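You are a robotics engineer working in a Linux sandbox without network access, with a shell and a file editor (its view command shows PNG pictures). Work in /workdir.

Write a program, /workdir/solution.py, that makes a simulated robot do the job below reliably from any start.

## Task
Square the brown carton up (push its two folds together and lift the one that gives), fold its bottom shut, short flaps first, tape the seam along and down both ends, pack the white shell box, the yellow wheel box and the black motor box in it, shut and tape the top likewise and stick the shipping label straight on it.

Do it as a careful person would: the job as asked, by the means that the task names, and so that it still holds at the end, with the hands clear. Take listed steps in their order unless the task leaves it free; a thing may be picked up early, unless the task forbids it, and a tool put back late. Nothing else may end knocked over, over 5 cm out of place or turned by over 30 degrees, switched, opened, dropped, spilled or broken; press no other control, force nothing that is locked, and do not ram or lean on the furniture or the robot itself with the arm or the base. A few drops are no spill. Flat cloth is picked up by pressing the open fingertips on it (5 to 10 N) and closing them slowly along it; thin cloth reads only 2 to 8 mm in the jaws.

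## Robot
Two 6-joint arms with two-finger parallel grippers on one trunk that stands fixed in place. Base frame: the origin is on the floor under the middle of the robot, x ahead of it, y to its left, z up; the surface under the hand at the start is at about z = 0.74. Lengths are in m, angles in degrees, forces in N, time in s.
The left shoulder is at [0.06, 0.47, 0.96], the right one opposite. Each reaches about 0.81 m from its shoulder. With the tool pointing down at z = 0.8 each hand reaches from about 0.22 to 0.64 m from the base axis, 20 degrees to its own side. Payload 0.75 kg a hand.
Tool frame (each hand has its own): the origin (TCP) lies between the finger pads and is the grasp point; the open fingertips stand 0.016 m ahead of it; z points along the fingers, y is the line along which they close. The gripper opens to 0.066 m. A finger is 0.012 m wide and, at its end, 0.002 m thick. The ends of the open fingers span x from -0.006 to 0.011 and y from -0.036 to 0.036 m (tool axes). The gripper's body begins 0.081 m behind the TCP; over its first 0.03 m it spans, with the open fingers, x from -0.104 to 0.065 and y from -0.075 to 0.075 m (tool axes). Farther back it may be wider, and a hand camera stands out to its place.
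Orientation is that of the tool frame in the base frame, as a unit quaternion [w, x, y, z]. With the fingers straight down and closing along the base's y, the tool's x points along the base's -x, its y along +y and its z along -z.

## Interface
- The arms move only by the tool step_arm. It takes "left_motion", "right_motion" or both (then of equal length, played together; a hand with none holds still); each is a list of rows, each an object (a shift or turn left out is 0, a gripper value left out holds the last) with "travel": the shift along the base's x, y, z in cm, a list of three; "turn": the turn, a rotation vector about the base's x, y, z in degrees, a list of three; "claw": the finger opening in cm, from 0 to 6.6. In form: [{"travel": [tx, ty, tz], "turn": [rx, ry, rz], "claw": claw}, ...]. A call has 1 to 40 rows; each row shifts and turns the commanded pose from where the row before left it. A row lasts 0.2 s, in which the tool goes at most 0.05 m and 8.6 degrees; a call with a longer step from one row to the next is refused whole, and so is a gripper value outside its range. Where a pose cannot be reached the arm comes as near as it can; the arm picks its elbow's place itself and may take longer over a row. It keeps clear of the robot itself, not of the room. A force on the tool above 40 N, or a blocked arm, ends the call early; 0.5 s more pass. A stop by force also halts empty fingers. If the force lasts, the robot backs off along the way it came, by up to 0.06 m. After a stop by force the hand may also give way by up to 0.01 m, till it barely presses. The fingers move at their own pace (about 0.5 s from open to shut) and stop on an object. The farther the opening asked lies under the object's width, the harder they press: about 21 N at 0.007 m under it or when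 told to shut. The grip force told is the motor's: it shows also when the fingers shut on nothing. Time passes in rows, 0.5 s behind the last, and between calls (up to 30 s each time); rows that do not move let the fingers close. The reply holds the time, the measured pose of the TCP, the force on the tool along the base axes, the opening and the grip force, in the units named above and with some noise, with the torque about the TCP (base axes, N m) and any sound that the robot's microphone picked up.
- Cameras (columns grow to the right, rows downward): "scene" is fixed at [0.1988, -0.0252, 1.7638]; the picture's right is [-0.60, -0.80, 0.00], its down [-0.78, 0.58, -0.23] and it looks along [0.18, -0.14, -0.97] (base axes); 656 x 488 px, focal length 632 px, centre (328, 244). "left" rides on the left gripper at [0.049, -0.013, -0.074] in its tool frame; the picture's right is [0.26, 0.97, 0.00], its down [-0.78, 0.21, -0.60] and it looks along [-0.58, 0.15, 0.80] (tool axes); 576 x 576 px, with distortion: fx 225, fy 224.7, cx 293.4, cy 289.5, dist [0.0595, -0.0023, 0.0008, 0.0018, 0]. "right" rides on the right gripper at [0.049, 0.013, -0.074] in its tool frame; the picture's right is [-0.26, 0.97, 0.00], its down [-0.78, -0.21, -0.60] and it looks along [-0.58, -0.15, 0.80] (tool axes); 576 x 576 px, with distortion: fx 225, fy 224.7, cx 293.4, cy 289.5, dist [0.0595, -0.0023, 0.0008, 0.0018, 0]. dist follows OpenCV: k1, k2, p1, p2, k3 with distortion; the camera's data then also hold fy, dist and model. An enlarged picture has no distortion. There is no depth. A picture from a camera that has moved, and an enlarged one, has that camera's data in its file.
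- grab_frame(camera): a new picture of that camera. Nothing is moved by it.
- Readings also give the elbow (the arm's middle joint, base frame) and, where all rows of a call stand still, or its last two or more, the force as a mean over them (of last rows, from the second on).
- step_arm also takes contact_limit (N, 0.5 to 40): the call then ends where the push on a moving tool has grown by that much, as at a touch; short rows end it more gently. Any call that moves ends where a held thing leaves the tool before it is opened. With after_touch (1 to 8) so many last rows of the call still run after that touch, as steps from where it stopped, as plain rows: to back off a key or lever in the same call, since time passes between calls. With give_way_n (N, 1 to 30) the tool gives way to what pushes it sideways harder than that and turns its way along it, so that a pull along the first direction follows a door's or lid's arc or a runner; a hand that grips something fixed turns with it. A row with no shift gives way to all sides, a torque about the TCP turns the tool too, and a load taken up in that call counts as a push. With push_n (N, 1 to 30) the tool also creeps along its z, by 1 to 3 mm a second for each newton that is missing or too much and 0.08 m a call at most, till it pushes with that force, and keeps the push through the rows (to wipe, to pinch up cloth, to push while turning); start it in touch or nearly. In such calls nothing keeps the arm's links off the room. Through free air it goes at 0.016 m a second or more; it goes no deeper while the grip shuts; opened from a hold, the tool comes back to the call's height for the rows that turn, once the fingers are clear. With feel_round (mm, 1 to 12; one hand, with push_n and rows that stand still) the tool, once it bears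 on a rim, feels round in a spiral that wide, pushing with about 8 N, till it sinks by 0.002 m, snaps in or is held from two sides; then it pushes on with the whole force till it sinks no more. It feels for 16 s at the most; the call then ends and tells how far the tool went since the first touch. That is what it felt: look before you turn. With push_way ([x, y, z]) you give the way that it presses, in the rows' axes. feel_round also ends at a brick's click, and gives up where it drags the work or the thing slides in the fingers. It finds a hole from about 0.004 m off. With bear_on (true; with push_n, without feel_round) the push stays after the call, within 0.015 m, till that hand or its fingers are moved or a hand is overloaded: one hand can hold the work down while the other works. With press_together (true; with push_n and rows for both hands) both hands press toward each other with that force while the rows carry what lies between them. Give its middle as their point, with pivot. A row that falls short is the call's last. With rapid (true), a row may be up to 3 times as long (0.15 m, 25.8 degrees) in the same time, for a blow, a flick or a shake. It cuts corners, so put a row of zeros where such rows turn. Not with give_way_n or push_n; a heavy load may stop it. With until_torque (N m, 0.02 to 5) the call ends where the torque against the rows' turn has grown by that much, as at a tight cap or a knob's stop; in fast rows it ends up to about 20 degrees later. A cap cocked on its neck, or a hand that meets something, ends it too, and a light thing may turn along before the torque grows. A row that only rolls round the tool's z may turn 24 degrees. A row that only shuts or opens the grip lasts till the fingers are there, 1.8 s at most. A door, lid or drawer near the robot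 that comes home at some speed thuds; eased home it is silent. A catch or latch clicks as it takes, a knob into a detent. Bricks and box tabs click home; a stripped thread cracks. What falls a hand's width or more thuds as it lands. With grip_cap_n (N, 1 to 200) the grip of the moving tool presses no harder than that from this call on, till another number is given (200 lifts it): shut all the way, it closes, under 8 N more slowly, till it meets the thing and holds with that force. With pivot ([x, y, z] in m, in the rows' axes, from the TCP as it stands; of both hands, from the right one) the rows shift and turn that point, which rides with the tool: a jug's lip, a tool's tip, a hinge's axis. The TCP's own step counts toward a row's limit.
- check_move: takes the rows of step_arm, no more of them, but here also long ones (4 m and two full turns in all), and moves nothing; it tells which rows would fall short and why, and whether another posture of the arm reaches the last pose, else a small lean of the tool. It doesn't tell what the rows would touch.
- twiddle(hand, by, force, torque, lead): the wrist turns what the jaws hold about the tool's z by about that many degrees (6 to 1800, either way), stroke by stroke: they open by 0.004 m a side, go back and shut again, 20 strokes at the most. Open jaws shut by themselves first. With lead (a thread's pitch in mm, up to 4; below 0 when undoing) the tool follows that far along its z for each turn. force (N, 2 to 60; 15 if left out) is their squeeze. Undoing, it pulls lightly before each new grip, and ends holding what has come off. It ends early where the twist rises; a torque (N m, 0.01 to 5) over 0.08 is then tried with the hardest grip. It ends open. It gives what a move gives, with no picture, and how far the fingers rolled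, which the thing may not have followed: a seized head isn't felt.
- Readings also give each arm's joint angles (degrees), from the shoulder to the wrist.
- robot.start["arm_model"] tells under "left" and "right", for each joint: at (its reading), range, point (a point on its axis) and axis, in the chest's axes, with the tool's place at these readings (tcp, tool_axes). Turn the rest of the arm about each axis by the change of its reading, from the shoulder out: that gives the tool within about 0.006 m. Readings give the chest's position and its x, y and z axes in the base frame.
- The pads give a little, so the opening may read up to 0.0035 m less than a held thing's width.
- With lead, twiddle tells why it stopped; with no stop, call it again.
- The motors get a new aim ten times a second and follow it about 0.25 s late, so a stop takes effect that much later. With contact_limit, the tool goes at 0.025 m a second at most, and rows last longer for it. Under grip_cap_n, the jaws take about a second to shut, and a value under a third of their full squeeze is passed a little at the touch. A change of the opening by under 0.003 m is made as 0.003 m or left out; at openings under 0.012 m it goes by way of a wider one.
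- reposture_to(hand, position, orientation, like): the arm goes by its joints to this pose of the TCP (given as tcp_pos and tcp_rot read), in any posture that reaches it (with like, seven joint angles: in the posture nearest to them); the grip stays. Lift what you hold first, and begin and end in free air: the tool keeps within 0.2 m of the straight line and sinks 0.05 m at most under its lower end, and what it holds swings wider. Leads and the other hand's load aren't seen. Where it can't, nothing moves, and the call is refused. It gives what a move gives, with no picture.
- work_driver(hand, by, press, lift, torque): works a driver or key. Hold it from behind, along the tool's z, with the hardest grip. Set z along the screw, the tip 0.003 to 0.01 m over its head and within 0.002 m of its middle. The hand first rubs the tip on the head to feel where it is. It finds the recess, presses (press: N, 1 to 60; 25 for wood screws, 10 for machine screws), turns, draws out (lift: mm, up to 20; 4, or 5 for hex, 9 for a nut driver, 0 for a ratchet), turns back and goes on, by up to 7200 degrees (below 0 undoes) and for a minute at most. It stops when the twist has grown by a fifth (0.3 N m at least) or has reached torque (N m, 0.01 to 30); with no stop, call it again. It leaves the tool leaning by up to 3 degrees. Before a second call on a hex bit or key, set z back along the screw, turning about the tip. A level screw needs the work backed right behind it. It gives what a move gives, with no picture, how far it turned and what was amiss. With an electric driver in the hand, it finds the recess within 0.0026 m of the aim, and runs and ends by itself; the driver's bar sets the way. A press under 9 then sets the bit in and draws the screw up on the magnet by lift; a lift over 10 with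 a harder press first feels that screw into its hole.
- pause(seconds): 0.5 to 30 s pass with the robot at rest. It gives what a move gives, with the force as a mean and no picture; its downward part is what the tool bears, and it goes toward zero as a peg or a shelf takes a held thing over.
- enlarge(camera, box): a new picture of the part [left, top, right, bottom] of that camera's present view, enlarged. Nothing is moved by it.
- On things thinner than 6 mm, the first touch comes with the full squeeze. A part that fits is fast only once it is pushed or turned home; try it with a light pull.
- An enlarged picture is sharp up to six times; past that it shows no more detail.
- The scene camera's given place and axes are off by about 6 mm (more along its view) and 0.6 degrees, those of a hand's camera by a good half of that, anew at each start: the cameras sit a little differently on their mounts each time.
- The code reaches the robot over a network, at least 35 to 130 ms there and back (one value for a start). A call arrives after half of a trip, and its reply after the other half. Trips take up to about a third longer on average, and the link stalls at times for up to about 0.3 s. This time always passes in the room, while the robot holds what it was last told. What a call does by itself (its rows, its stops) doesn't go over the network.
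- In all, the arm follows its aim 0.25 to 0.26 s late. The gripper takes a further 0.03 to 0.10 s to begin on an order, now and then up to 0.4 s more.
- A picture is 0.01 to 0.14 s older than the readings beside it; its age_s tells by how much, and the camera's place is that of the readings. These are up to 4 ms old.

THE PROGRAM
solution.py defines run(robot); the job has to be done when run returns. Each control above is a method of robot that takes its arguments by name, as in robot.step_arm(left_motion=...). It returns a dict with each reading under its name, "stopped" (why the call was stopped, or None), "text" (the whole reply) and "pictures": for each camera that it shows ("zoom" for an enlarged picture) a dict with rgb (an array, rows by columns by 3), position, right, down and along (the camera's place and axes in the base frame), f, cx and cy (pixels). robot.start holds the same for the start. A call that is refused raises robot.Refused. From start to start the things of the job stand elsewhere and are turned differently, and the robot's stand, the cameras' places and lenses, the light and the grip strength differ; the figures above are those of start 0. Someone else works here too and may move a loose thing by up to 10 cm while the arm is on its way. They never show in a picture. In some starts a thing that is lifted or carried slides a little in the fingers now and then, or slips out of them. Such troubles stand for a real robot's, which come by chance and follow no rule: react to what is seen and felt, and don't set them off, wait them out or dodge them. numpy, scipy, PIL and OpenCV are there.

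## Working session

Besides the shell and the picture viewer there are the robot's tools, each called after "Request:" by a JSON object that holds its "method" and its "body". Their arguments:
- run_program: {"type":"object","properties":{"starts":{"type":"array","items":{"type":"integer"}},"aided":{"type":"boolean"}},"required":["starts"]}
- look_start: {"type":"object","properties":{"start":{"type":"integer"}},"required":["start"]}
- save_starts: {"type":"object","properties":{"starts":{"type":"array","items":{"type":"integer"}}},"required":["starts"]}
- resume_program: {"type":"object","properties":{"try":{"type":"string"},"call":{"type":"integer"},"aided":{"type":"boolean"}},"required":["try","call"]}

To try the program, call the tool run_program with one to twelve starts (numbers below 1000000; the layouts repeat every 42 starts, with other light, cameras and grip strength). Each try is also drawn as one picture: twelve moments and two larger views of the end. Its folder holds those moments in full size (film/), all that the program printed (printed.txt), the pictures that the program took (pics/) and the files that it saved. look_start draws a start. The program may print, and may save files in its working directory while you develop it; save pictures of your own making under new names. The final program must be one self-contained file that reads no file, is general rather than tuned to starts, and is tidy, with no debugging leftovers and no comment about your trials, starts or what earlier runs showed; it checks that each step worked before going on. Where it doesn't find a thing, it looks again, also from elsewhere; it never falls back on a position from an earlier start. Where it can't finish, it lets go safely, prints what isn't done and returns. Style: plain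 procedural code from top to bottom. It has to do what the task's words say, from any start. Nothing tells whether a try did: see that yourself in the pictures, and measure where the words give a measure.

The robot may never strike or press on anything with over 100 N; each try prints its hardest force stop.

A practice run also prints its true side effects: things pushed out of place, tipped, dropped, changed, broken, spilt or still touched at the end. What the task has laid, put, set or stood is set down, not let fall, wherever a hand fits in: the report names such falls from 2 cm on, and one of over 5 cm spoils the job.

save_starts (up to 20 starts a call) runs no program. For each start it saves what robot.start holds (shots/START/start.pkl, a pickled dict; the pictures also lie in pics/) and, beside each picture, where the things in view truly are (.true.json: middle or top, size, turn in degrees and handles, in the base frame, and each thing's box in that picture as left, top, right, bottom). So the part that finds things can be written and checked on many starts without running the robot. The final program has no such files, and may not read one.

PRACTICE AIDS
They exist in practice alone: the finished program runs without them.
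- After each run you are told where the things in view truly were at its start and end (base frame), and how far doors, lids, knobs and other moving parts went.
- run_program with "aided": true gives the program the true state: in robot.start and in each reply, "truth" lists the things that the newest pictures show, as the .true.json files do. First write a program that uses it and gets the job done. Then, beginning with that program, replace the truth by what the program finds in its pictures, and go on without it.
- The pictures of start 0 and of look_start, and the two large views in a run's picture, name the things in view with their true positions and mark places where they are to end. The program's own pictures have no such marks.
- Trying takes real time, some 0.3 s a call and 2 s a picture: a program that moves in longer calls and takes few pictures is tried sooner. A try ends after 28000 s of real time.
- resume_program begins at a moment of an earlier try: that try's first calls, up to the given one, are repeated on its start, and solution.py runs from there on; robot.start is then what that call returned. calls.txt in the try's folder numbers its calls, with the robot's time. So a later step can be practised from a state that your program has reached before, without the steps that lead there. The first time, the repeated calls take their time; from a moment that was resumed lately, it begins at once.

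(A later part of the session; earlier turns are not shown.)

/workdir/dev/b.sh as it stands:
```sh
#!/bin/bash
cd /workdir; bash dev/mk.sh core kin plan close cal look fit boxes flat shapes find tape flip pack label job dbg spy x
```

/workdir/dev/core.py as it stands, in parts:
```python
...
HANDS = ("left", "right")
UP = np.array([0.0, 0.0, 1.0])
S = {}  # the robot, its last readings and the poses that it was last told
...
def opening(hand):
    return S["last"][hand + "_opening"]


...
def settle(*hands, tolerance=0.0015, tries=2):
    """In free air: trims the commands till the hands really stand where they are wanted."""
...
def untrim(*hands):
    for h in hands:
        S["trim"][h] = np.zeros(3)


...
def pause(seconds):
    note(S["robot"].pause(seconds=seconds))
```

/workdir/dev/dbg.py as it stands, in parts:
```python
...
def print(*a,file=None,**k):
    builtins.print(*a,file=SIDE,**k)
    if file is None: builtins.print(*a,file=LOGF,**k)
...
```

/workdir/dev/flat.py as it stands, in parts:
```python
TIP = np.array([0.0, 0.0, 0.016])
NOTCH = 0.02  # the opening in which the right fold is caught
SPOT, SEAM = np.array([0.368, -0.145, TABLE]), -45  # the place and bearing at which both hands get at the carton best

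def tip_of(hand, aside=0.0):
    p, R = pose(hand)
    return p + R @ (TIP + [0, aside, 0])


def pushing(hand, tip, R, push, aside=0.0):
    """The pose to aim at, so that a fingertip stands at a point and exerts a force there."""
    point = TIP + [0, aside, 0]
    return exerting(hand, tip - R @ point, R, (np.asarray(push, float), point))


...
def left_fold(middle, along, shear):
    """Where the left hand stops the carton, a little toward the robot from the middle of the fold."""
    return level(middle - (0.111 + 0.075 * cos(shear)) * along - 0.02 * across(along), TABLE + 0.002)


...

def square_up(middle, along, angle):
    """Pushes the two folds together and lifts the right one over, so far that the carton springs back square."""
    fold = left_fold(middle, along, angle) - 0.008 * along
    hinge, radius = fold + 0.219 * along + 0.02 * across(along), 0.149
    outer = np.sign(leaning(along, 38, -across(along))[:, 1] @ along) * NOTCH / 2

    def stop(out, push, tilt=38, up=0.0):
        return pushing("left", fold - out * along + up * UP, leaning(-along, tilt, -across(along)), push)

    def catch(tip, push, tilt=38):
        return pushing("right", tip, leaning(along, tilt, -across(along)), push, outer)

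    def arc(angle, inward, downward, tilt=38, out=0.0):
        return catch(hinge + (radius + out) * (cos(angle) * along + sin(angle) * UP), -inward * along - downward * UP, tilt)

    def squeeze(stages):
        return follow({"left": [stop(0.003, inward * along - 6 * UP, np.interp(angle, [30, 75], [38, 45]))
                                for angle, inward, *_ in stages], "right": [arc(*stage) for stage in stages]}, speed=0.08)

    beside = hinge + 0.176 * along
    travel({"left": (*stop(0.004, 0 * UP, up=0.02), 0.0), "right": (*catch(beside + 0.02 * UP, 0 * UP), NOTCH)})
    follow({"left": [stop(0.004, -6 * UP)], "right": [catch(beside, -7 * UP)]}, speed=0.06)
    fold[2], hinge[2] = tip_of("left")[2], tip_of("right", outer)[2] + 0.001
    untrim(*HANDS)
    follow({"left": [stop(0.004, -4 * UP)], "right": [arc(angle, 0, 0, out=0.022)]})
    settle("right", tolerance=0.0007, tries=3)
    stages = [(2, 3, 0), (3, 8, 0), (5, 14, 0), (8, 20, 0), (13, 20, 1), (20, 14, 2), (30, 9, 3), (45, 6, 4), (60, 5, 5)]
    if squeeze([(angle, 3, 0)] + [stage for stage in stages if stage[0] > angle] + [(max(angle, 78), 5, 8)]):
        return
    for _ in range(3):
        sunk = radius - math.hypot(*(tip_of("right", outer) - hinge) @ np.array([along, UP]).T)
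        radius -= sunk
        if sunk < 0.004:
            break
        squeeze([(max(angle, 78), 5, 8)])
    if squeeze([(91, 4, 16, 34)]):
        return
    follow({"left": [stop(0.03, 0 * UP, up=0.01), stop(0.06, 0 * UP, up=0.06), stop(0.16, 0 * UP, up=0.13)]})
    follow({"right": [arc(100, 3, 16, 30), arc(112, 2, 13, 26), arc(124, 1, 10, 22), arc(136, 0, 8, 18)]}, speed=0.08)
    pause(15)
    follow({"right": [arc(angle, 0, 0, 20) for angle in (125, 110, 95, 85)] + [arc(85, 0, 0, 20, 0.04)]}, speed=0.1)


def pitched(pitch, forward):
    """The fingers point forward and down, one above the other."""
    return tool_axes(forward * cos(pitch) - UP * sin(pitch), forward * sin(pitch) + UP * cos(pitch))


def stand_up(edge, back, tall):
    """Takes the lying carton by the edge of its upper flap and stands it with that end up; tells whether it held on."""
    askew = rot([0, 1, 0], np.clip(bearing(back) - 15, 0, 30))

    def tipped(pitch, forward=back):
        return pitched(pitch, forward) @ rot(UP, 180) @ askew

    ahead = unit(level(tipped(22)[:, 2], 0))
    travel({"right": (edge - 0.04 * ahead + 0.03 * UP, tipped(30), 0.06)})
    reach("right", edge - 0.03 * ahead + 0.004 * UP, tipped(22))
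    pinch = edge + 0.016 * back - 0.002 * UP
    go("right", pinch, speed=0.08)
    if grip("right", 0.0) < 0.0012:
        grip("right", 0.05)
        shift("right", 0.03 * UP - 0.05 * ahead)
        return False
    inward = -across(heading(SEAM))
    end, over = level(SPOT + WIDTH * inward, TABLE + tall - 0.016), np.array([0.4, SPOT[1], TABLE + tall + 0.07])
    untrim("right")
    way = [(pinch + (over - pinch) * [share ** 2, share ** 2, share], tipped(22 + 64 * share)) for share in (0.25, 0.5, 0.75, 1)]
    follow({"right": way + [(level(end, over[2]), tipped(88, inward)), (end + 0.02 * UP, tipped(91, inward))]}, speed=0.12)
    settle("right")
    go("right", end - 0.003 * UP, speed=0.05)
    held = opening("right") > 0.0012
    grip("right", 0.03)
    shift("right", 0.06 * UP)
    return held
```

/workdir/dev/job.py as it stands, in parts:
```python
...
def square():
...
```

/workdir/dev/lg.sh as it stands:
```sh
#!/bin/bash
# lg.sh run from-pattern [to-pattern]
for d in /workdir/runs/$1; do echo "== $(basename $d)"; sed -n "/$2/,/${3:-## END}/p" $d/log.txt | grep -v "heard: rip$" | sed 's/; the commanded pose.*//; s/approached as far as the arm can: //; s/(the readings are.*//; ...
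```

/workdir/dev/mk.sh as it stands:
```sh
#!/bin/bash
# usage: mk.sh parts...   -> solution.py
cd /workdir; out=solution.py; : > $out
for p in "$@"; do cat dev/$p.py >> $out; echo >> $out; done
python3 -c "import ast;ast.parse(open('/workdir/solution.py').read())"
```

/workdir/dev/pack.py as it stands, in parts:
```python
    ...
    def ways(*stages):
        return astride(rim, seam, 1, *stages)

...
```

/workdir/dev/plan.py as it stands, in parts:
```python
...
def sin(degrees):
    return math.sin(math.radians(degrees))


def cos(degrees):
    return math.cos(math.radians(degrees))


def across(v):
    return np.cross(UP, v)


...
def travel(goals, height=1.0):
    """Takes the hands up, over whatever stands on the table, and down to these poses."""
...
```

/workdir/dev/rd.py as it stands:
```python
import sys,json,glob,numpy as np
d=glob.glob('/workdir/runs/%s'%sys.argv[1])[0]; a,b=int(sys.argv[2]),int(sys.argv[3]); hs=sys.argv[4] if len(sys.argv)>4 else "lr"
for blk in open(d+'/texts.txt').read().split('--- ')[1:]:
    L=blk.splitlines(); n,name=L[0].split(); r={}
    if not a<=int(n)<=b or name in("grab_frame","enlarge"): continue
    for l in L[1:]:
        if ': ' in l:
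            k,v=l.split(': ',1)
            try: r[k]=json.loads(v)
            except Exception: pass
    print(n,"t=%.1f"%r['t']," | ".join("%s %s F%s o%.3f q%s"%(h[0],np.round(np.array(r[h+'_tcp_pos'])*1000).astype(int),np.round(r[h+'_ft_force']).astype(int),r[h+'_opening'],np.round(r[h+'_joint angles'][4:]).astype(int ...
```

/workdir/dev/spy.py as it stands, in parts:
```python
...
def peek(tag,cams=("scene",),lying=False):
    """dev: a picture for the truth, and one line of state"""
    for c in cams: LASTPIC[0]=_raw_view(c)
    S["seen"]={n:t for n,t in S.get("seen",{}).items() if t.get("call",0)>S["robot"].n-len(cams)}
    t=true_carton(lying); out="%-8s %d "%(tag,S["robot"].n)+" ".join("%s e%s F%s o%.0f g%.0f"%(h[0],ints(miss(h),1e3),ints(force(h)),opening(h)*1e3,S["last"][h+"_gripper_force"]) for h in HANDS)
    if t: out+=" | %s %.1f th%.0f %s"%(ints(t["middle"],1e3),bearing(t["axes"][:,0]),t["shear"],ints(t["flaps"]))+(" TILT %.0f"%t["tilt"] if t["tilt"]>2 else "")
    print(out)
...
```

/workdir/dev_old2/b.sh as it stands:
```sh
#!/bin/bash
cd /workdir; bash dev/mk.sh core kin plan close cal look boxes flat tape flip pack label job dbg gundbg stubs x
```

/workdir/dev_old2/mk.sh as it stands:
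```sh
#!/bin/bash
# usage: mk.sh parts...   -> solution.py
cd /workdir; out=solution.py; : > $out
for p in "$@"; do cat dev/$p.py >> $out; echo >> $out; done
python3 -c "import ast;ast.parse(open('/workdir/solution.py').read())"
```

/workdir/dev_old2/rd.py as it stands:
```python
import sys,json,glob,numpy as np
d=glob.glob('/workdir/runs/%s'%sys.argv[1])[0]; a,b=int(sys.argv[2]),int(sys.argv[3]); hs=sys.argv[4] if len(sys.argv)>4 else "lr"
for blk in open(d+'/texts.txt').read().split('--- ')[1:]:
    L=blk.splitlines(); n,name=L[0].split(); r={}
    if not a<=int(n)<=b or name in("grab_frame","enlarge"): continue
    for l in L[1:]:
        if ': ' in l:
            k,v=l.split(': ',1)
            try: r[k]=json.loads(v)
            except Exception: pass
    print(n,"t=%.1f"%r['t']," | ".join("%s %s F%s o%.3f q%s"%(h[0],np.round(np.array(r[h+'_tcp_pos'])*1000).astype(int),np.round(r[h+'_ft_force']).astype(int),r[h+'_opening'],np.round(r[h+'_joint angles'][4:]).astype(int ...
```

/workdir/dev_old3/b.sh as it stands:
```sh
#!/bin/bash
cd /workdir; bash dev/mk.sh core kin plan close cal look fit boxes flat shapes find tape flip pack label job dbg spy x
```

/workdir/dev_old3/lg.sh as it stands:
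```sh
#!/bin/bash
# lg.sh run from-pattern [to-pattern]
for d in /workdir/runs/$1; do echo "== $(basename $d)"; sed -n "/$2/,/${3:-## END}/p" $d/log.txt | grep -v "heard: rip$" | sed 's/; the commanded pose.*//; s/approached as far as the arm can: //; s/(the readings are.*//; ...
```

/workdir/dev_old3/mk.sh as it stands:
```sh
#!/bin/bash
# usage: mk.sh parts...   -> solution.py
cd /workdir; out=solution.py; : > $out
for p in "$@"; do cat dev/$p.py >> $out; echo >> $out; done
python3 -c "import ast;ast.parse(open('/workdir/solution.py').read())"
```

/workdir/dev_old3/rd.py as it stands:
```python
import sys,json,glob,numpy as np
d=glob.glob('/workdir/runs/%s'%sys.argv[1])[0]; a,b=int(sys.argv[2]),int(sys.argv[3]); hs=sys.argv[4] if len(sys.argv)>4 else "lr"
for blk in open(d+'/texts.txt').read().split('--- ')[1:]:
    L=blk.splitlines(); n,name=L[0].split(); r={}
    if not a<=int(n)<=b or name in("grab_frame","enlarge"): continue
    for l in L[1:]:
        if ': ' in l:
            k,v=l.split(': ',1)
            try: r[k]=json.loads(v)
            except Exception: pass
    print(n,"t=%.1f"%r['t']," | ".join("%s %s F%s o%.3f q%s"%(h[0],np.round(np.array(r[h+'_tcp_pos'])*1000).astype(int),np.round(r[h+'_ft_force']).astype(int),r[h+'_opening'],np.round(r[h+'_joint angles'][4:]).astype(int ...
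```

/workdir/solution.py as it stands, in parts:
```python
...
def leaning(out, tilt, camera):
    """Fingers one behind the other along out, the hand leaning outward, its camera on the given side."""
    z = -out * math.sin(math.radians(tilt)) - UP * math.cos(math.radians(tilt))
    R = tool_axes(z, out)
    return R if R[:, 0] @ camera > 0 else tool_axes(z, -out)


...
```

```bash
cd /workdir && python3 dev/rd.py 101_start0 317 334 r | cut -c1-200; python3 dev/rd.py 101_start0 121 134 r | cut -c1-200; dev/lg.sh 101_start19 "MARK clear"
```

```text
318 t=569.3 r [ 351 -227 1069] F[-1 -1 -1] o0.066 q[ 11  73 -41]
319 t=570.0 r [ 351 -227 1070] F[-1  0 -1] o0.066 q[ 11  73 -41]
320 t=570.8 r [ 351 -227 1070] F[-1 -1  0] o0.066 q[ 11  73 -41]
321 t=575.2 r [ 281 -193  944] F[0 0 2] o0.060 q[-91  58  27]
322 t=576.0 r [ 283 -196  928] F[0 1 2] o0.060 q[-94  58  32]
323 t=576.8 r [ 282 -195  927] F[ 2  3 -5] o0.060 q[-94  58  32]
324 t=577.8 r [ 290 -192  902] F[1 2 3] o0.060 q[-107   65   53]
325 t=578.6 r [ 292 -192  903] F[ 0 -1 -6] o0.060 q[-107   65   52]
326 t=579.4 r [ 290 -190  904] F[ 0 -2 -5] o0.060 q[-106   65   52]
327 t=580.6 r [ 330 -171  899] F[-1 -4  2] o0.060 q[-113   62   52]
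328 t=582.4 r [ 331 -169  902] F[-4 -5  9] o0.013 q[-114   62   52]
329 t=587.8 r [ 358 -178  992] F[5 6 0] o0.003 q[  -2   43 -175]
330 t=590.8 r [ 311 -208  912] F[0 1 5] o0.003 q[  -6   21 -170]
331 t=592.4 r [ 311 -208  910] F[1 1 3] o0.030 q[  -7   21 -168]
332 t=593.3 r [ 310 -207  970] F[ 1 -1 -4] o0.030 q[  -5   35 -170]
333 t=598.6 r [ 361 -272 1037] F[-6 -2 -3] o0.066 q[ 26  74 -79]
334 t=599.4 r [ 360 -274 1026] F[0 0 2] o0.066 q[ 26  72 -80]
122 t=245.4 r [ 276 -258 1070] F[ 2  2 -1] o0.066 q[  9  74 -35]
123 t=246.2 r [ 276 -258 1070] F[ 2  1 -1] o0.066 q[  9  74 -36]
124 t=247.0 r [ 276 -258 1070] F[ 1  1 -1] o0.066 q[  9  74 -36]
125 t=251.6 r [ 157 -138  931] F[-1  1  2] o0.060 q[-60  80  43]
126 t=252.5 r [ 166 -136  906] F[0 1 2] o0.060 q[-67  82  52]
127 t=253.3 r [ 168 -137  905] F[-2  4 -2] o0.060 q[-67  82  52]
128 t=254.6 r [ 213 -137  899] F[-2  2  3] o0.060 q[-74  77  53]
129 t=256.4 r [ 214 -136  901] F[-1  0 10] o0.014 q[-74  77  52]
130 t=264.2 r [ 312 -208  998] F[3 4 2] o0.003 q[-1 80 90]
131 t=264.9 r [ 311 -209  996] F[5 6 3] o0.003 q[-1 79 90]
132 t=266.1 r [ 313 -211  977] F[ 2  0 12] o0.003 q[-1 75 89]
133 t=267.7 r [ 312 -211  974] F[1 0 3] o0.030 q[-1 74 89]
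134 t=268.7 r [ 311 -211 1031] F[ 0 -1 -4] o0.030 q[-1 86 89]
== 101_start19
## MARK clear call 77 t=144.3
   lie [410 -275 741] -96.2 th1 [0 -1 -1 0] q[37] err [-1 6 -5] 0.5 -1 [- -1 -1 0]
   goal [ 0.32 -0.24  0.74] -91 0.9821272435671861
   lie [324 -240 742] -86.6 th1 [0 0 -2 0] q[38] err [-2 3 -4] 0.7 -1 [- 0 -2 0]
   lie [325 -237 742] -91.4 th1 [0 -1 -2 0] q[40] err [-2 6 -5] 0.3 -1 [- -1 -2 0]
   lie [325 -238 742] -91.3 th1 [0 -1 -2 0] q[40] err [-2 5 -5] 0.4 -1 [- -1 -2 0]
   lie [325 -238 742] -91.3 th1 [0 -1 -3 0] q[40] err [-2 5 -5] 0.4 -1 [- -1 -3 -1]
## MARK placed call 121 t=222.4
  !! call 130 stopped in row 2 (right hand): the force on the tool passed its limit at 40 N 
   lie [331 -187 742] -90.5 th1 [0 -1 -3 0] q[14 16 16 30 18 20 16 42] err [-3 6 -5] 0.5 -1 [- -1 -3 0]
   goal [ 0.32 -0.24  0.74] -91 0.9821272435671861
   lie [321 -237 742] -90.5 th1 [0 -1 -3 0] q[41] err [-3 6 -5] 0.4 -1 [- -1 -3 0]
## MARK placed call 148 t=282.1
   lie [318 -203 741] -91.6 th1 [0 -1 -3 0] q[14 14 13 42] err [-3 4 -5] 0.3 -1 [- -1 -3 -1]
   goal [ 0.32 -0.24  0.74] -91 0.9821272435671861
   lie [320 -237 742] -91.6 th1 [0 -1 -3 -1] q[42] err [-3 6 -5] 0.4 -1 [- -1 -3 -1]
## MARK placed call 180 t=351.5
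  !! call 189 stopped in row 2 (right hand): the force on the tool passed its limit at 40 N 
   lie [333 -183 742] -90.2 th1 [0 -1 -3 -1] q[14 13 14 30 15 19 18 42] err [-3 5 -5] 0.4 -1 [- -1 -3 -1]
   goal [ 0.32 -0.24  0.74] -91 0.9821272435671861
   lie [321 -238 742] -90.2 th1 [0 -1 -3 -1] q[42] err [-3 5 -5] 0.5 -1 [- -1 -3 -1]
## MARK placed call 206 t=410.3
   lie [319 -201 741] -91.6 th1 [0 -1 -3 0] q[13 17 16 42] err [-3 5 -5] 0.4 -1 [- -1 -3 0]
TROUBLE in square the carton doesn't stay square
## END call 228
```

```bash
cd /workdir && python3 dev/rd.py 101_start19 121 131 lr | cut -c1-200; python3 dev/rd.py 101_start19 149 162 lr | cut -c1-200; python3 dev/rd.py 101_start0 106 116 lr | cut -c1-200; grep -h "goal" runs/101_start*/log.txt
```

```text
122 t=229.0 l [325 -33 784] F[-3  4  3] o0.000 q[64 22  0] | r [ 320 -443  783] F[-2  1  3] o0.020 q[ 50  49 -63]
123 t=229.7 l [324 -30 780] F[ 1 -2  2] o0.000 q[66 21 -2] | r [ 322 -441  782] F[-4  1  3] o0.020 q[ 50  49 -62]
124 t=230.9 l [321 -26 756] F[-2  8 11] o0.000 q[71 20 -7] | r [ 321 -441  761] F[-3  2  4] o0.020 q[ 53  47 -67]
125 t=231.7 l [324 -30 761] F[-3  4  0] o0.000 q[69 20 -5] | r [ 320 -435  764] F[ 4 -3 -4] o0.020 q[ 54  47 -67]
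126 t=232.5 l [325 -30 761] F[-3  4  0] o0.000 q[69 20 -5] | r [ 323 -437  766] F[-2  1 -1] o0.020 q[ 53  47 -66]
127 t=233.3 l [325 -30 761] F[-2  3  0] o0.000 q[69 20 -5] | r [ 321 -436  764] F[1 0 2] o0.020 q[ 54  47 -67]
128 t=234.1 l [325 -30 762] F[-2  4  0] o0.000 q[69 20 -5] | r [ 320 -437  763] F[-4  2  2] o0.020 q[ 54  47 -67]
129 t=238.8 l [327 -23 753] F[-2 14 11] o0.000 q[ 94  23 -31] | r [ 330 -305  914] F[ -1 -20  14] o0.025 q[ 49  52 -22]
130 t=240.0 l [328 -22 753] F[0 1 4] o0.000 q[ 94  23 -31] | r [ 331 -277  923] F[2 3 3] o0.027 q[ 45  50 -12]
131 t=245.5 l [ 277  -31 1070] F[ 2 -2 -1] o0.066 q[ 8 62 -9] | r [ 288 -284 1075] F[ 2  0 -3] o0.066 q[ 12  75 -40]
149 t=288.4 l [323 -37 797] F[-1  2  3] o0.000 q[66 20 -1] | r [ 321 -446  784] F[0 1 2] o0.020 q[ 49  50 -63]
150 t=289.2 l [318 -28 779] F[1 0 2] o0.000 q[73 19 -8] | r [ 320 -442  782] F[ 2 -2  2] o0.020 q[ 50  49 -63]
151 t=290.4 l [315 -25 755] F[-4 12 14] o0.000 q[ 79  18 -15] | r [ 319 -442  761] F[-3  1  3] o0.020 q[ 53  46 -67]
152 t=291.1 l [319 -31 762] F[-2  2 -2] o0.000 q[71 19 -6] | r [ 322 -440  764] F[-2  1 -5] o0.020 q[ 53  47 -67]
153 t=291.9 l [319 -31 763] F[-2  1 -1] o0.000 q[71 20 -6] | r [ 320 -437  764] F[ 4 -2 -2] o0.020 q[ 54  47 -67]
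154 t=292.8 l [319 -32 764] F[-2  1 -2] o0.000 q[71 20 -6] | r [ 321 -436  763] F[ 2 -1  2] o0.020 q[ 54  46 -67]
155 t=297.4 l [318 -32 763] F[ 0 -2  2] o0.000 q[ 98  22 -34] | r [ 317 -295  903] F[ 0 -1 -4] o0.020 q[ 49  52 -21]
156 t=298.1 l [318 -31 763] F[ 1 -2  2] o0.000 q[ 99  22 -34] | r [ 317 -294  899] F[0 0 4] o0.020 q[ 50  51 -22]
157 t=298.9 l [318 -31 763] F[ 1 -2  2] o0.000 q[ 99  22 -34] | r [ 318 -293  895] F[1 0 4] o0.020 q[ 51  50 -23]
158 t=299.7 l [318 -31 762] F[ 1 -2  2] o0.000 q[ 99  22 -34] | r [ 317 -292  891] F[1 0 3] o0.020 q[ 51  50 -24]
159 t=300.6 l [319 -29 761] F[ 1 -3  1] o0.000 q[ 99  22 -35] | r [ 314 -265  886] F[-4 -2  1] o0.020 q[ 45  45 -11]
160 t=302.6 l [321 120 899] F[ 3 -5 -2] o0.000 q[60 32 -5] | r [ 315 -265  887] F[-4 -3  1] o0.020 q[ 45  45 -11]
161 t=304.8 l [321 121 898] F[ 4 -4 -3] o0.000 q[60 32 -5] | r [ 321 -166  850] F[-3 -4  0] o0.020 q[19 40 30]
162 t=320.3 l [320 123 899] F[ 2 -2 -2] o0.000 q[60 32 -5] | r [ 321 -164  850] F[-2 -2  1] o0.020 q[19 40 30]
106 t=200.4 l [301  -9 782] F[-2  3  3] o0.000 q[71 23 -6] | r [ 313 -416  787] F[0 0 3] o0.020 q[ 53  49 -64]
107 t=201.3 l [296  -8 778] F[ 2 -1  2] o0.000 q[74 22 -8] | r [ 309 -410  783] F[ 2 -2  3] o0.020 q[ 54  48 -65]
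108 t=202.2 l [297  -9 779] F[-4  4  2] o0.000 q[73 22 -7] | r [ 310 -413  783] F[-2  1  0] o0.020 q[ 54  48 -65]
109 t=203.4 l [296  -7 757] F[-5 12 13] o0.000 q[ 77  22 -12] | r [ 311 -414  764] F[-9 -2 20] o0.018 q[ 57  46 -70]
110 t=204.2 l [297  -7 757] F[ 1 -1 -1] o0.000 q[ 77  22 -12] | r [ 312 -408  769] F[ 4 -1 -6] o0.020 q[ 57  46 -68]
111 t=204.9 l [297  -8 757] F[ 1 -1 -2] o0.000 q[ 77  22 -12] | r [ 312 -408  770] F[ 4 -1 -5] o0.020 q[ 57  46 -68]
112 t=210.1 l [299  -6 756] F[0 4 8] o0.000 q[102  26 -38] | r [ 311 -273  908] F[-1 -6  7] o0.020 q[ 50  50 -20]
113 t=211.1 l [299  -6 756] F[0 1 5] o0.000 q[102  26 -38] | r [ 311 -242  911] F[-3 -5 19] o0.018 q[44 47 -7]
114 t=213.1 l [299 148 884] F[ 4 -4 -3] o0.000 q[60 35 -7] | r [ 311 -241  911] F[-3 -3 18] o0.018 q[44 47 -7]
115 t=215.6 l [298 150 884] F[ 3 -4 -2] o0.000 q[59 35 -7] | r [ 315 -137  868] F[ -7 -10  15] o0.021 q[17 44 33]
116 t=231.2 l [297 151 885] F[ 2 -2 -2] o0.000 q[59 35 -7] | r [ 315 -135  868] F[-2 -5 14] o0.020 q[17 44 33]
   goal [ 0.32 -0.21  0.74] -96 0.7583313944429584
   goal [ 0.375 -0.165  0.74 ] -91 1.0
   goal [ 0.32 -0.24  0.74] -91 0.946494322838166
   goal [ 0.32 -0.24  0.74] -91 0.9821272435671861
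   goal [ 0.32 -0.24  0.74] -91 0.9821272435671861
   goal [ 0.32 -0.24  0.74] -91 0.9821272435671861
   goal [ 0.32 -0.24  0.74] -91 0.9821272435671861
   goal [ 0.375 -0.165  0.74 ] -91 1.0
   goal [ 0.375 -0.06   0.74 ] -86 1.0
   goal [ 0.335 -0.225  0.74 ] -96 0.15116564501485158
   goal [ 0.375 -0.105  0.74 ] -91 1.0
```

View /workdir/runs/101_start19/film.png

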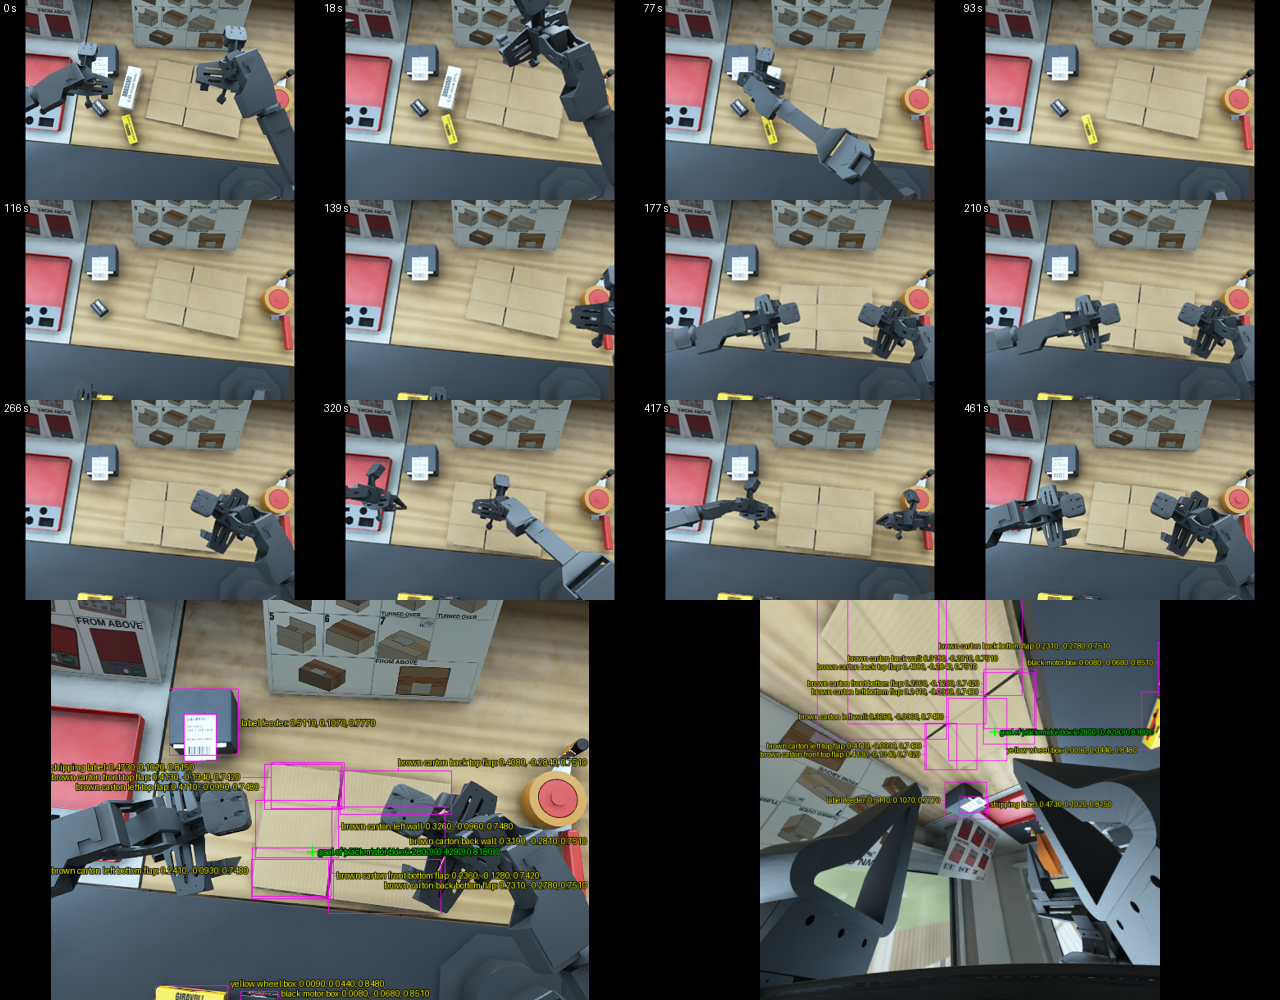

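```bash
cd /workdir && cat > dev/x.py <<'E'
RESUME=121; TAIL=30
_follow=follow
def follow(ways,*a,**k):
    if S.get("split") and len(ways)==2 and len(ways["left"])>3 and k.get("speed")==0.08:
        for i in range(len(ways["left"])):
            r=_follow({h:[ways[h][i]] for h in ways},*a,**k)
            if i>=3: peek("s%d"%i,("scene","right") if i>5 else ("scene",),True)
            if r: return r
        return None
    return _follow(ways,*a,**k)
def body():
    S["step"]="square"; S["split"]=1
    carton = S["carton"]
    square_up(carton["middle"], carton["axes"][:, 0], carton["shear"])
    peek("end",("scene",),True)
E
bash dev/b.sh
```

```text
(no output)
```

Request:
{"method": "resume_program", "body": {"try": "101_start19", "call": 121, "aided": true}}

```text
start 19: the program ran to its end; ended at 248 s after 34 calls; force stops 1, the hardest at 47 N; side effects: parcel is still touched; parcel back is still touched; sold shell is still touched; sold wheels is still touched; sold motor is still touched; parcel right is still touched; picture: runs/108_start19/film.png
truly, at the start (base frame, m): brown carton middle [0.42, -0.207, 0.742], turned -97.0 degrees; white shell box middle [0.414, -0.018, 0.774], turned -8.0 degrees; brown carton inside top [0.376, -0.202, 0.818], turned -97.0 degrees; yellow wheel box middle [0.259, -0.031, 0.755], turned 23.0 degrees; black motor box middle [0.329, 0.097, 0.758], turned -133.0 degrees; shipping label middle [0.473, 0.102, 0.815], turned -83.0 degrees; label feeder middle [0.511, 0.107, 0.777], turned -83.0 degrees; brown carton left bottom flap middle [0.34, -0.162, 0.748], turned to 0.0 degrees (shut 90.0, open 0.0); brown carton left wall middle [0.424, -0.172, 0.748], turned to 2.0 degrees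 (shut 90.0, open 0.0); brown carton back wall middle [0.403, -0.356, 0.751], turned to 178.0 degrees (shut 90.0, open 0.0); brown carton back bottom flap middle [0.315, -0.346, 0.751], turned to 0.0 degrees (shut 90.0, open 0.0); brown carton front bottom flap middle [0.332, -0.197, 0.742], turned to 0.0 degrees (shut 90.0, open 0.0); brown carton back top flap middle [0.491, -0.366, 0.751], turned to 0.0 degrees (shut 90.0, open 0.0); red tote middle [0.375, 0.37, 0.754], turned -90.0 degrees; brown carton left top flap middle [0.509, -0.181, 0.748], turned to 0.0 degrees (shut 90.0, open 0.0); brown carton front top flap middle [0.508, -0.217, 0.742], turned to 0.0 degrees (shut 90.0, open 0.0)
truly, at the end (base frame, m): brown carton middle [0.339, -0.132, 0.803], turned -90.0 degrees; white shell box middle [-0.077, 0.0, 0.867], turned 89.0 degrees; brown carton inside top [0.294, -0.089, 0.867], turned -90.0 degrees; yellow wheel box middle [0.009, 0.044, 0.848], turned -90.0 degrees; black motor box middle [0.008, -0.068, 0.851], turned 90.0 degrees; shipping label middle [0.473, 0.102, 0.815], turned -83.0 degrees; brown carton right wall middle [0.339, -0.284, 0.91], turned to 2.0 degrees (shut 90.0, open 0.0); brown carton back wall middle [0.339, -0.251, 0.895], turned to 178.0 degrees (shut 90.0, open 0.0); brown carton left wall middle [0.338, -0.1, 0.789], turned to 2.0 degrees (shut 90.0, open 0.0); brown carton right bottom flap middle [0.255, -0.284, 0.91], turned to 0.0 degrees (shut 90.0, open 0.0); brown carton right top flap middle [0.424, -0.283, 0.91], turned to 0.0 degrees (shut 90.0, open 0.0); brown carton back bottom flap middle [0.25, -0.251, 0.895], turned to 0.0 degrees (shut 90.0, open 0.0); brown carton left bottom flap middle [0.253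, -0.1, 0.789], turned to 0.0 degrees (shut 90.0, open 0.0); brown carton back top flap middle [0.428, -0.251, 0.895], turned to 0.0 degrees (shut 90.0, open 0.0); brown carton left top flap middle [0.423, -0.099, 0.789], turned to 0.0 degrees (shut 90.0, open 0.0); brown carton front bottom flap middle [0.25, -0.133, 0.803], turned to 0.1 degrees (shut 90.0, open 0.0)
truly, parts that move: brown carton left bottom flap turns from 90 (shut) to 0 (open) degrees: 0 at the start, 0 to 0 on the way, 0 at the end; brown carton left wall turns from 90 (shut) to 0 (open) degrees: 2 at the start, 2 to 2 on the way, 2 at the end; brown carton back wall turns from 90 (shut) to 0 (open) degrees: 178 at the start, 178 to 178 on the way, 178 at the end; brown carton back bottom flap turns from 90 (shut) to 0 (open) degrees: 0 at the start, 0 to 0 on the way, 0 at the end; brown carton front bottom flap turns from 90 (shut) to 0 (open) degrees: 0 at the start, 0 to 0.1 on the way, 0.1 at the end; brown carton back top flap turns from 90 (shut) to 0 (open) degrees: 0 at the start, 0 to 0 on the way, 0 at the end; brown carton left top flap turns from 90 (shut) to 0 (open) degrees: 0 at the start, 0 to 0 on the way, 0 at the end; brown carton front top flap turns from 90 (shut) to 0 (open) degrees: 0 at the start, 0 to 0.1 on the way, 0.1 at the end
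restored 101 call 121
s3       134 l e[5 6 0] F[-1 13 -1] o0 g15 r e[1 -6 -2] F[4 -12 -6] o22 g5 | [328 -233 756] -91.8 th2 [- 0 0 0] TILT 3
s4       136 l e[7 10 -4] F[-4 22 -1] o0 g14 r e[3 -9 -1] F[3 -18 -4] o22 g8 | [328 -235 762] -91.9 th2 [- 0 0 0] TILT 4
s5       138 l e[7 10 -4] F[-3 20 -1] o0 g15 r e[3 -10 -2] F[5 -17 -4] o22 g7 | [329 -235 769] -91.8 th2 [- 0 0 0] TILT 6
s6       141 l e[6 6 -1] F[0 7 4] o0 g14 r e[1 -6 -1] F[4 -10 -4] o22 g6 | [328 -231 776] -91.9 th2 [0 0 0 0] TILT 9
s7       144 l e[5 1 4] F[1 2 8] o0 g14 r e[1 -6 -2] F[-1 -12 -1] o22 g7 | [329 -228 788] -91.6 th2 [0 0 0 0] TILT 13
s8       147 l e[5 -1 6] F[1 3 9] o0 g14 r e[5 -10 0] F[-1 -16 1] o23 g9 | [331 -221 806] -91.1 th2 [0 0 0 0] TILT 19
s9       150 l e[5 1 7] F[-1 8 9] o0 g14 r e[8 -11 5] F[0 -19 7] o24 g12 | [333 -211 825] -90.5 th2 [0 0 0 0] TILT 25
s10      153 l e[8 3 6] F[0 11 11] o0 g14 r e[11 -7 12] F[-1 -19 14] o25 g13 | [335 -196 845] -90.3 th2 [0 0 0 0] TILT 33
  !! call 154 stopped in row 2 (right hand): the force on the tool passed its limit at 47 N (the readings are from after the stop); the commanded pose is now the measured one
end      155 l e[0 0 0] F[0 2 4] o0 g14 r e[0 0 0] F[2 -1 5] o27 g16 | [339 -192 849] -89.7 th2 [0 0 0 0] TILT 34
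## END call 155
```

```bash
cd /workdir && python3 - <<'E'
def sub(f,a,b,n=1):
    s=open(f).read(); assert s.count(a)>=1,(f,a); open(f,'w').write(s.replace(a,b) if n==0 else s.replace(a,b,n))
sub('dev/flat.py','''    untrim(*HANDS)
    follow({"left": [stop(0.004, -4 * UP)], "right": [arc(angle, 0, 0, out=0.022)]})''','''    untrim("right")
    follow({"left": [stop(0.004, -6 * UP)], "right": [arc(angle, 0, 0, out=0.022)]})''')
sub('dev/flat.py','(5, 14, 0), (8, 20, 0), (13, 20, 1), (20, 14, 2)','(5, 14, 0), (7, 20, 0), (9, 25, 0), (12, 29, 0), (16, 27, 1), (22, 15, 2)')
sub('dev/x.py','''("scene","right") if i>5 else ("scene",),True)''','''("scene",),True); print("      d=%.1f"%(1000*np.linalg.norm(tip_of("left")-tip_of("right"))))''')
E
bash dev/b.sh
```

```text
(no output)
```

Request:
{"method": "resume_program", "body": {"try": "101_start19", "call": 121, "aided": true}}

```text
start 19: the program ran to its end; ended at 249 s after 33 calls; force stops 1, the hardest at 51 N; side effects: parcel back is still touched; sold shell is still touched; sold wheels is still touched; sold motor is still touched; parcel right is still touched; picture: runs/109_start19/film.png
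truly, at the start (base frame, m): brown carton middle [0.42, -0.207, 0.742], turned -97.0 degrees; white shell box middle [0.414, -0.018, 0.774], turned -8.0 degrees; brown carton inside top [0.376, -0.202, 0.818], turned -97.0 degrees; yellow wheel box middle [0.259, -0.031, 0.755], turned 23.0 degrees; black motor box middle [0.329, 0.097, 0.758], turned -133.0 degrees; shipping label middle [0.473, 0.102, 0.815], turned -83.0 degrees; label feeder middle [0.511, 0.107, 0.777], turned -83.0 degrees; brown carton left bottom flap middle [0.34, -0.162, 0.748], turned to 0.0 degrees (shut 90.0, open 0.0); brown carton left wall middle [0.424, -0.172, 0.748], turned to 2.0 degrees (shut 90.0, open 0.0); brown carton back wall middle [0.403, -0.356, 0.751], turned to 178.0 degrees (shut 90.0, open 0.0); brown carton back bottom flap middle [0.315, -0.346, 0.751], turned to 0.0 degrees (shut 90.0, open 0.0); brown carton front bottom flap middle [0.332, -0.197, 0.742], turned to 0.0 degrees (shut 90.0, open 0.0); brown carton back top flap middle [0.491, -0.366, 0.751], turned to 0.0 degrees (shut 90.0, open 0.0); red tote middle [0.375, 0.37, 0.754], turned -90.0 degrees; brown carton left top flap middle [0.509, -0.181, 0.748], turned to 0.0 degrees (shut 90.0, open 0.0); brown carton front top flap middle [0.508, -0.217, 0.742], turned to 0.0 degrees (shut 90.0, open 0.0)
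truly, at the end (base frame, m): brown carton middle [0.337, -0.134, 0.804], turned -90.0 degrees; brown carton inside top [0.293, -0.091, 0.867], turned -90.0 degrees; yellow wheel box middle [0.009, 0.044, 0.848], turned -90.0 degrees; black motor box middle [0.008, -0.068, 0.851], turned 90.0 degrees; shipping label middle [0.473, 0.102, 0.815], turned -83.0 degrees; brown carton right wall middle [0.338, -0.286, 0.91], turned to 2.0 degrees (shut 90.0, open 0.0); brown carton back wall middle [0.338, -0.253, 0.896], turned to 178.0 degrees (shut 90.0, open 0.0); brown carton left wall middle [0.337, -0.101, 0.789], turned to 2.0 degrees (shut 90.0, open 0.0); brown carton right bottom flap middle [0.253, -0.285, 0.91], turned to 0.0 degrees (shut 90.0, open 0.0); brown carton right top flap middle [0.423, -0.285, 0.91], turned to 0.0 degrees (shut 90.0, open 0.0); brown carton back bottom flap middle [0.249, -0.253, 0.896], turned to 0.0 degrees (shut 90.0, open 0.0); brown carton left bottom flap middle [0.252, -0.101, 0.789], turned to 0.0 degrees (shut 90.0, open 0.0); brown carton back top flap middle [0.427, -0.253, 0.895], turned to 0.0 degrees (shut 90.0, open 0.0); brown carton left top flap middle [0.422, -0.101, 0.789], turned to -0.0 degrees (shut 90.0, open 0.0); brown carton front bottom flap middle [0.249, -0.134, 0.804], turned to 0.1 degrees (shut 90.0, open 0.0); brown carton front top flap middle [0.426, -0.134, 0.803], turned to 0.3 degrees (shut 90.0, open 0.0)
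truly, parts that move: brown carton left bottom flap turns from 90 (shut) to 0 (open) degrees: 0 at the start, 0 to 0 on the way, 0 at the end; brown carton left wall turns from 90 (shut) to 0 (open) degrees: 2 at the start, 2 to 2 on the way, 2 at the end; brown carton back wall turns from 90 (shut) to 0 (open) degrees: 178 at the start, 178 to 178 on the way, 178 at the end; brown carton back bottom flap turns from 90 (shut) to 0 (open) degrees: 0 at the start, 0 to 0 on the way, 0 at the end; brown carton front bottom flap turns from 90 (shut) to 0 (open) degrees: 0 at the start, 0 to 0.1 on the way, 0.1 at the end; brown carton back top flap turns from 90 (shut) to 0 (open) degrees: 0 at the start, 0 to 0 on the way, 0 at the end; brown carton left top flap turns from 90 (shut) to 0 (open) degrees: 0 at the start, 0 to 0 on the way, -0 at the end; brown carton front top flap turns from 90 (shut) to 0 (open) degrees: 0 at the start, 0 to 0.4 on the way, 0.3 at the end
restored 108 call 121
s3       134 l e[5 6 -2] F[-3 16 0] o0 g15 r e[1 -7 -2] F[3 -14 -6] o22 g5 | [327 -234 756] -91.9 th2 [- 0 0 0] TILT 3
      d=359.0
s4       136 l e[6 10 -6] F[-3 21 0] o0 g14 r e[3 -10 -2] F[4 -18 -5] o22 g8 | [328 -235 759] -91.8 th2 [- 0 0 0] TILT 4
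      d=355.9
s5       138 l e[8 14 -10] F[-3 24 2] o0 g15 r e[5 -14 -2] F[4 -22 -3] o22 g9 | [328 -236 763] -91.7 th2 [- 0 0 0] TILT 5
      d=354.8
s6       140 l e[9 16 -12] F[-1 28 0] o0 g15 r e[6 -16 -2] F[4 -27 -2] o24 g11 | [329 -238 769] -91.8 th2 [- 0 0 0] TILT 6
      d=351.8
s7       142 l e[9 15 -11] F[1 21 -1] o0 g14 r e[5 -13 -2] F[5 -22 -2] o24 g12 | [328 -235 774] -91.9 th2 [- 0 0 0] TILT 8
      d=349.8
s8       144 l e[6 4 -2] F[2 7 9] o0 g15 r e[3 -6 -1] F[-2 -11 -3] o23 g10 | [329 -233 780] -91.6 th2 [- 0 0 0] TILT 10
      d=349.9
s9       146 l e[5 -2 3] F[2 0 9] o0 g15 r e[4 -7 -1] F[0 -10 -2] o22 g8 | [331 -230 789] -91.1 th2 [- 0 0 0] TILT 14
      d=349.9
s10      148 l e[5 -2 6] F[2 2 10] o0 g15 r e[5 -10 1] F[0 -16 2] o23 g10 | [331 -222 807] -91.0 th2 [- 0 0 0] TILT 19
      d=343.6
s11      150 l e[5 0 6] F[-1 7 10] o0 g15 r e[7 -12 3] F[-1 -18 6] o25 g13 | [332 -211 824] -90.8 th2 [0 0 0 0] TILT 25
      d=330.1
s12      152 l e[6 2 6] F[-2 13 14] o0 g14 r e[11 -8 12] F[-2 -23 14] o25 g18 | [334 -197 845] -90.4 th2 [0 0 0 0] TILT 33
      d=302.8
  !! call 153 stopped in row 2 (right hand): the force on the tool passed its limit at 51 N (the readings are from after the stop); the commanded pose is now the measured one
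end      154 l e[0 0 0] F[-1 5 5] o0 g15 r e[0 0 0] F[2 2 3] o25 g18 | [338 -193 849] -89.8 th2 [0 0 0 0] TILT 34
## END call 154
```

```bash
cd /workdir && python3 - <<'E'
s=open('dev/flat.py').read()
a=s.index("def square_up"); b=s.index("def pitched")
s=s[:a]+'''def square_up(middle, along, angle):
    """Pushes the two folds together and lifts the right one over, so far that the carton springs back square."""
    fold = left_fold(middle, along, angle) - 0.008 * along
    hinge, radius = fold + 0.219 * along + 0.02 * across(along), 0.149
    outer = np.sign(leaning(along, 38, -across(along))[:, 1] @ along) / 2

    def stop(out, push, tilt=38, up=0.0):
        return pushing("left", fold - out * along + up * UP, leaning(-along, tilt, -across(along)), push)

    def catch(tip, push, angle):
        """The outer finger pushes the fold; once the carton has opened, the other one comes down on its top."""
        tilt, width = np.interp(angle, [16, 38, 78, 136], [25, 38, 38, 18]), np.interp(angle, [16, 38], [0.048, 0.02])
        return *pushing("right", tip, leaning(along, tilt, -across(along)), push, outer * width), width

    def arc(angle, inward, downward, out=0.0):
        return catch(hinge + (radius + out) * (cos(angle) * along + sin(angle) * UP), -inward * along - downward * UP, angle)

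    def squeeze(stages):
        return follow({"left": [stop(0.003, inward * along - 6 * UP, np.interp(angle, [30, 75], [38, 45]))
                                for angle, inward, _ in stages], "right": [arc(*stage) for stage in stages]}, speed=0.08)

    def fingertip_now():
        return tip_of("right", outer * opening("right"))

    beside = hinge + 0.176 * along
    travel({"left": (*stop(0.004, 0 * UP, up=0.02), 0.0), "right": catch(beside + 0.02 * UP, 0 * UP, 0)})
    follow({"left": [stop(0.004, -6 * UP)], "right": [catch(beside, -7 * UP, 0)]}, speed=0.06)
    fold[2], hinge[2] = tip_of("left")[2], fingertip_now()[2]
    untrim("right")
    follow({"left": [stop(0.004, -6 * UP)], "right": [arc(angle - 1, 0, 0, 0.022)]})
    settle("right", tolerance=0.0007, tries=3)
    stages = [(2, 8, 0), (4, 14, 0), (6, 20, 0), (10, 24, 0), (16, 22, 1), (22, 14, 2), (30, 9, 3), (38, 7, 4), (60, 5, 5)]
    if squeeze([(angle - 1, 3, 0)] + [stage for stage in stages if stage[0] >= angle] + [(max(angle, 78), 5, 8)]):
        return
    for _ in range(3):
        sunk = radius - math.hypot(*(fingertip_now() - hinge) @ np.array([along, UP]).T)
        radius -= sunk
        if sunk < 0.004:
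            break
        squeeze([(max(angle, 78), 5, 8)])
    if squeeze([(91, 4, 16)]):
        return
    follow({"left": [stop(0.03, 0 * UP, up=0.01), stop(0.06, 0 * UP, up=0.06), stop(0.16, 0 * UP, up=0.13)]})
    follow({"right": [arc(100, 3, 16), arc(112, 2, 13), arc(124, 1, 10), arc(136, 0, 8)]}, speed=0.08)
    pause(15)
    follow({"right": [arc(angle, 0, 0) for angle in (125, 110, 95, 85)] + [arc(85, 0, 0, 0.04)]}, speed=0.1)


'''+s[b:]
s=s.replace('NOTCH = 0.02  # the opening in which the right fold is caught\n','')
open('dev/flat.py','w').write(s)
s=open('dev/x.py').read().replace('; print("      d=%.1f"%(1000*np.linalg.norm(tip_of("left")-tip_of("right"))))','')
open('dev/x.py','w').write(s)
E
bash dev/b.sh
```

```text
(no output)
```

Request:
{"method": "resume_program", "body": {"try": "101_start19", "call": 121, "aided": true}}

```text
start 19: the program ran to its end; ended at 246 s after 27 calls; force stops 1, the hardest at 40 N; side effects: parcel is still touched; parcel back is still touched; sold shell is still touched; sold wheels is still touched; sold motor is still touched; parcel right is still touched; picture: runs/110_start19/film.png
truly, at the start (base frame, m): brown carton middle [0.42, -0.207, 0.742], turned -97.0 degrees; white shell box middle [0.414, -0.018, 0.774], turned -8.0 degrees; brown carton inside top [0.376, -0.202, 0.818], turned -97.0 degrees; yellow wheel box middle [0.259, -0.031, 0.755], turned 23.0 degrees; black motor box middle [0.329, 0.097, 0.758], turned -133.0 degrees; shipping label middle [0.473, 0.102, 0.815], turned -83.0 degrees; label feeder middle [0.511, 0.107, 0.777], turned -83.0 degrees; brown carton left bottom flap middle [0.34, -0.162, 0.748], turned to 0.0 degrees (shut 90.0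, open 0.0); brown carton left wall middle [0.424, -0.172, 0.748], turned to 2.0 degrees (shut 90.0, open 0.0); brown carton back wall middle [0.403, -0.356, 0.751], turned to 178.0 degrees (shut 90.0, open 0.0); brown carton back bottom flap middle [0.315, -0.346, 0.751], turned to 0.0 degrees (shut 90.0, open 0.0); brown carton front bottom flap middle [0.332, -0.197, 0.742], turned to 0.0 degrees (shut 90.0, open 0.0); brown carton back top flap middle [0.491, -0.366, 0.751], turned to 0.0 degrees (shut 90.0, open 0.0); red tote middle [0.375, 0.37, 0.754], turned -90.0 degrees; brown carton left top flap middle [0.509, -0.181, 0.748], turned to 0.0 degrees (shut 90.0, open 0.0); brown carton front top flap middle [0.508, -0.217, 0.742], turned to 0.0 degrees (shut 90.0, open 0.0)
truly, at the end (base frame, m): brown carton middle [0.336, -0.135, 0.803], turned -90.0 degrees; brown carton inside top [0.291, -0.091, 0.867], turned -90.0 degrees; yellow wheel box middle [0.009, 0.044, 0.848], turned -90.0 degrees; black motor box middle [0.008, -0.068, 0.851], turned 90.0 degrees; shipping label middle [0.473, 0.102, 0.815], turned -83.0 degrees; brown carton right wall middle [0.336, -0.286, 0.909], turned to 2.0 degrees (shut 90.0, open 0.0); brown carton back wall middle [0.336, -0.253, 0.895], turned to 178.0 degrees (shut 90.0, open 0.0); brown carton left wall middle [0.336, -0.102, 0.789], turned to 2.0 degrees (shut 90.0, open 0.0); brown carton right bottom flap middle [0.251, -0.286, 0.909], turned to -0.0 degrees (shut 90.0, open 0.0); brown carton right top flap middle [0.421, -0.286, 0.909], turned to -0.0 degrees (shut 90.0, open 0.0); brown carton left bottom flap middle [0.251, -0.102, 0.789], turned to 0.0 degrees (shut 90.0, open 0.0); brown carton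 back bottom flap middle [0.247, -0.254, 0.895], turned to 0.0 degrees (shut 90.0, open 0.0); brown carton back top flap middle [0.425, -0.253, 0.895], turned to 0.0 degrees (shut 90.0, open 0.0); brown carton left top flap middle [0.421, -0.102, 0.789], turned to -0.1 degrees (shut 90.0, open 0.0); brown carton front bottom flap middle [0.247, -0.135, 0.803], turned to 0.1 degrees (shut 90.0, open 0.0); brown carton front top flap middle [0.425, -0.134, 0.803], turned to 0.4 degrees (shut 90.0, open 0.0)
truly, parts that move: brown carton left bottom flap turns from 90 (shut) to 0 (open) degrees: 0 at the start, 0 to 0 on the way, 0 at the end; brown carton left wall turns from 90 (shut) to 0 (open) degrees: 2 at the start, 2 to 2 on the way, 2 at the end; brown carton back wall turns from 90 (shut) to 0 (open) degrees: 178 at the start, 178 to 178 on the way, 178 at the end; brown carton back bottom flap turns from 90 (shut) to 0 (open) degrees: 0 at the start, 0 to 0 on the way, 0 at the end; brown carton front bottom flap turns from 90 (shut) to 0 (open) degrees: 0 at the start, 0 to 0.1 on the way, 0.1 at the end; brown carton back top flap turns from 90 (shut) to 0 (open) degrees: 0 at the start, 0 to 0 on the way, 0 at the end; brown carton left top flap turns from 90 (shut) to 0 (open) degrees: 0 at the start, -0.1 to 0 on the way, -0.1 at the end; brown carton front top flap turns from 90 (shut) to 0 (open) degrees: 0 at the start, 0 to 0.5 on the way, 0.4 at the end
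restored 109 call 121
s3       132 l e[6 13 -7] F[-4 23 2] o0 g15 r e[3 -12 -3] F[5 -18 -5] o52 g8 | [328 -233 755] -92.0 th2 [- 0 0 0] TILT 2
s4       134 l e[8 17 -11] F[-3 27 1] o0 g14 r e[5 -15 -3] F[3 -25 -4] o54 g11 | [329 -233 760] -92.0 th2 [- 0 0 0] TILT 4
s5       136 l e[6 15 -9] F[-2 17 2] o0 g16 r e[5 -10 -1] F[0 -15 -2] o51 g3 | [329 -231 776] -91.3 th2 [- 0 0 0] TILT 9
s6       138 l e[2 3 -1] F[0 1 1] o0 g15 r e[3 0 0] F[2 2 -5] o41 g3 | [327 -231 786] -91.2 th2 [- 0 0 0] TILT 12
s7       140 l e[1 -1 2] F[0 -3 5] o0 g16 r e[0 1 0] F[0 2 -6] o32 g6 | [326 -228 793] -91.6 th2 [- 0 0 0] TILT 15
s8       142 l e[1 -2 4] F[1 -3 6] o0 g16 r e[2 -1 0] F[-2 -2 -2] o25 g19 | [327 -226 800] -91.4 th2 [- 0 0 0] TILT 17
s9       144 l e[4 0 6] F[-2 7 14] o0 g15 r e[9 -11 5] F[1 -20 9] o25 g13 | [332 -211 824] -90.7 th2 [0 0 0 0] TILT 25
s10      146 l e[5 2 6] F[-2 12 14] o0 g14 r e[12 -8 12] F[0 -18 12] o25 g18 | [334 -197 845] -90.5 th2 [0 0 0 0] TILT 33
  !! call 147 stopped in row 2 (right hand): the force on the tool passed its limit at 40 N (the readings are from after the stop); the commanded pose is now the measured one
end      148 l e[0 0 0] F[0 1 3] o0 g15 r e[0 0 0] F[0 0 4] o25 g17 | [336 -194 849] -89.9 th2 [0 0 0 0] TILT 34
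## END call 148
```

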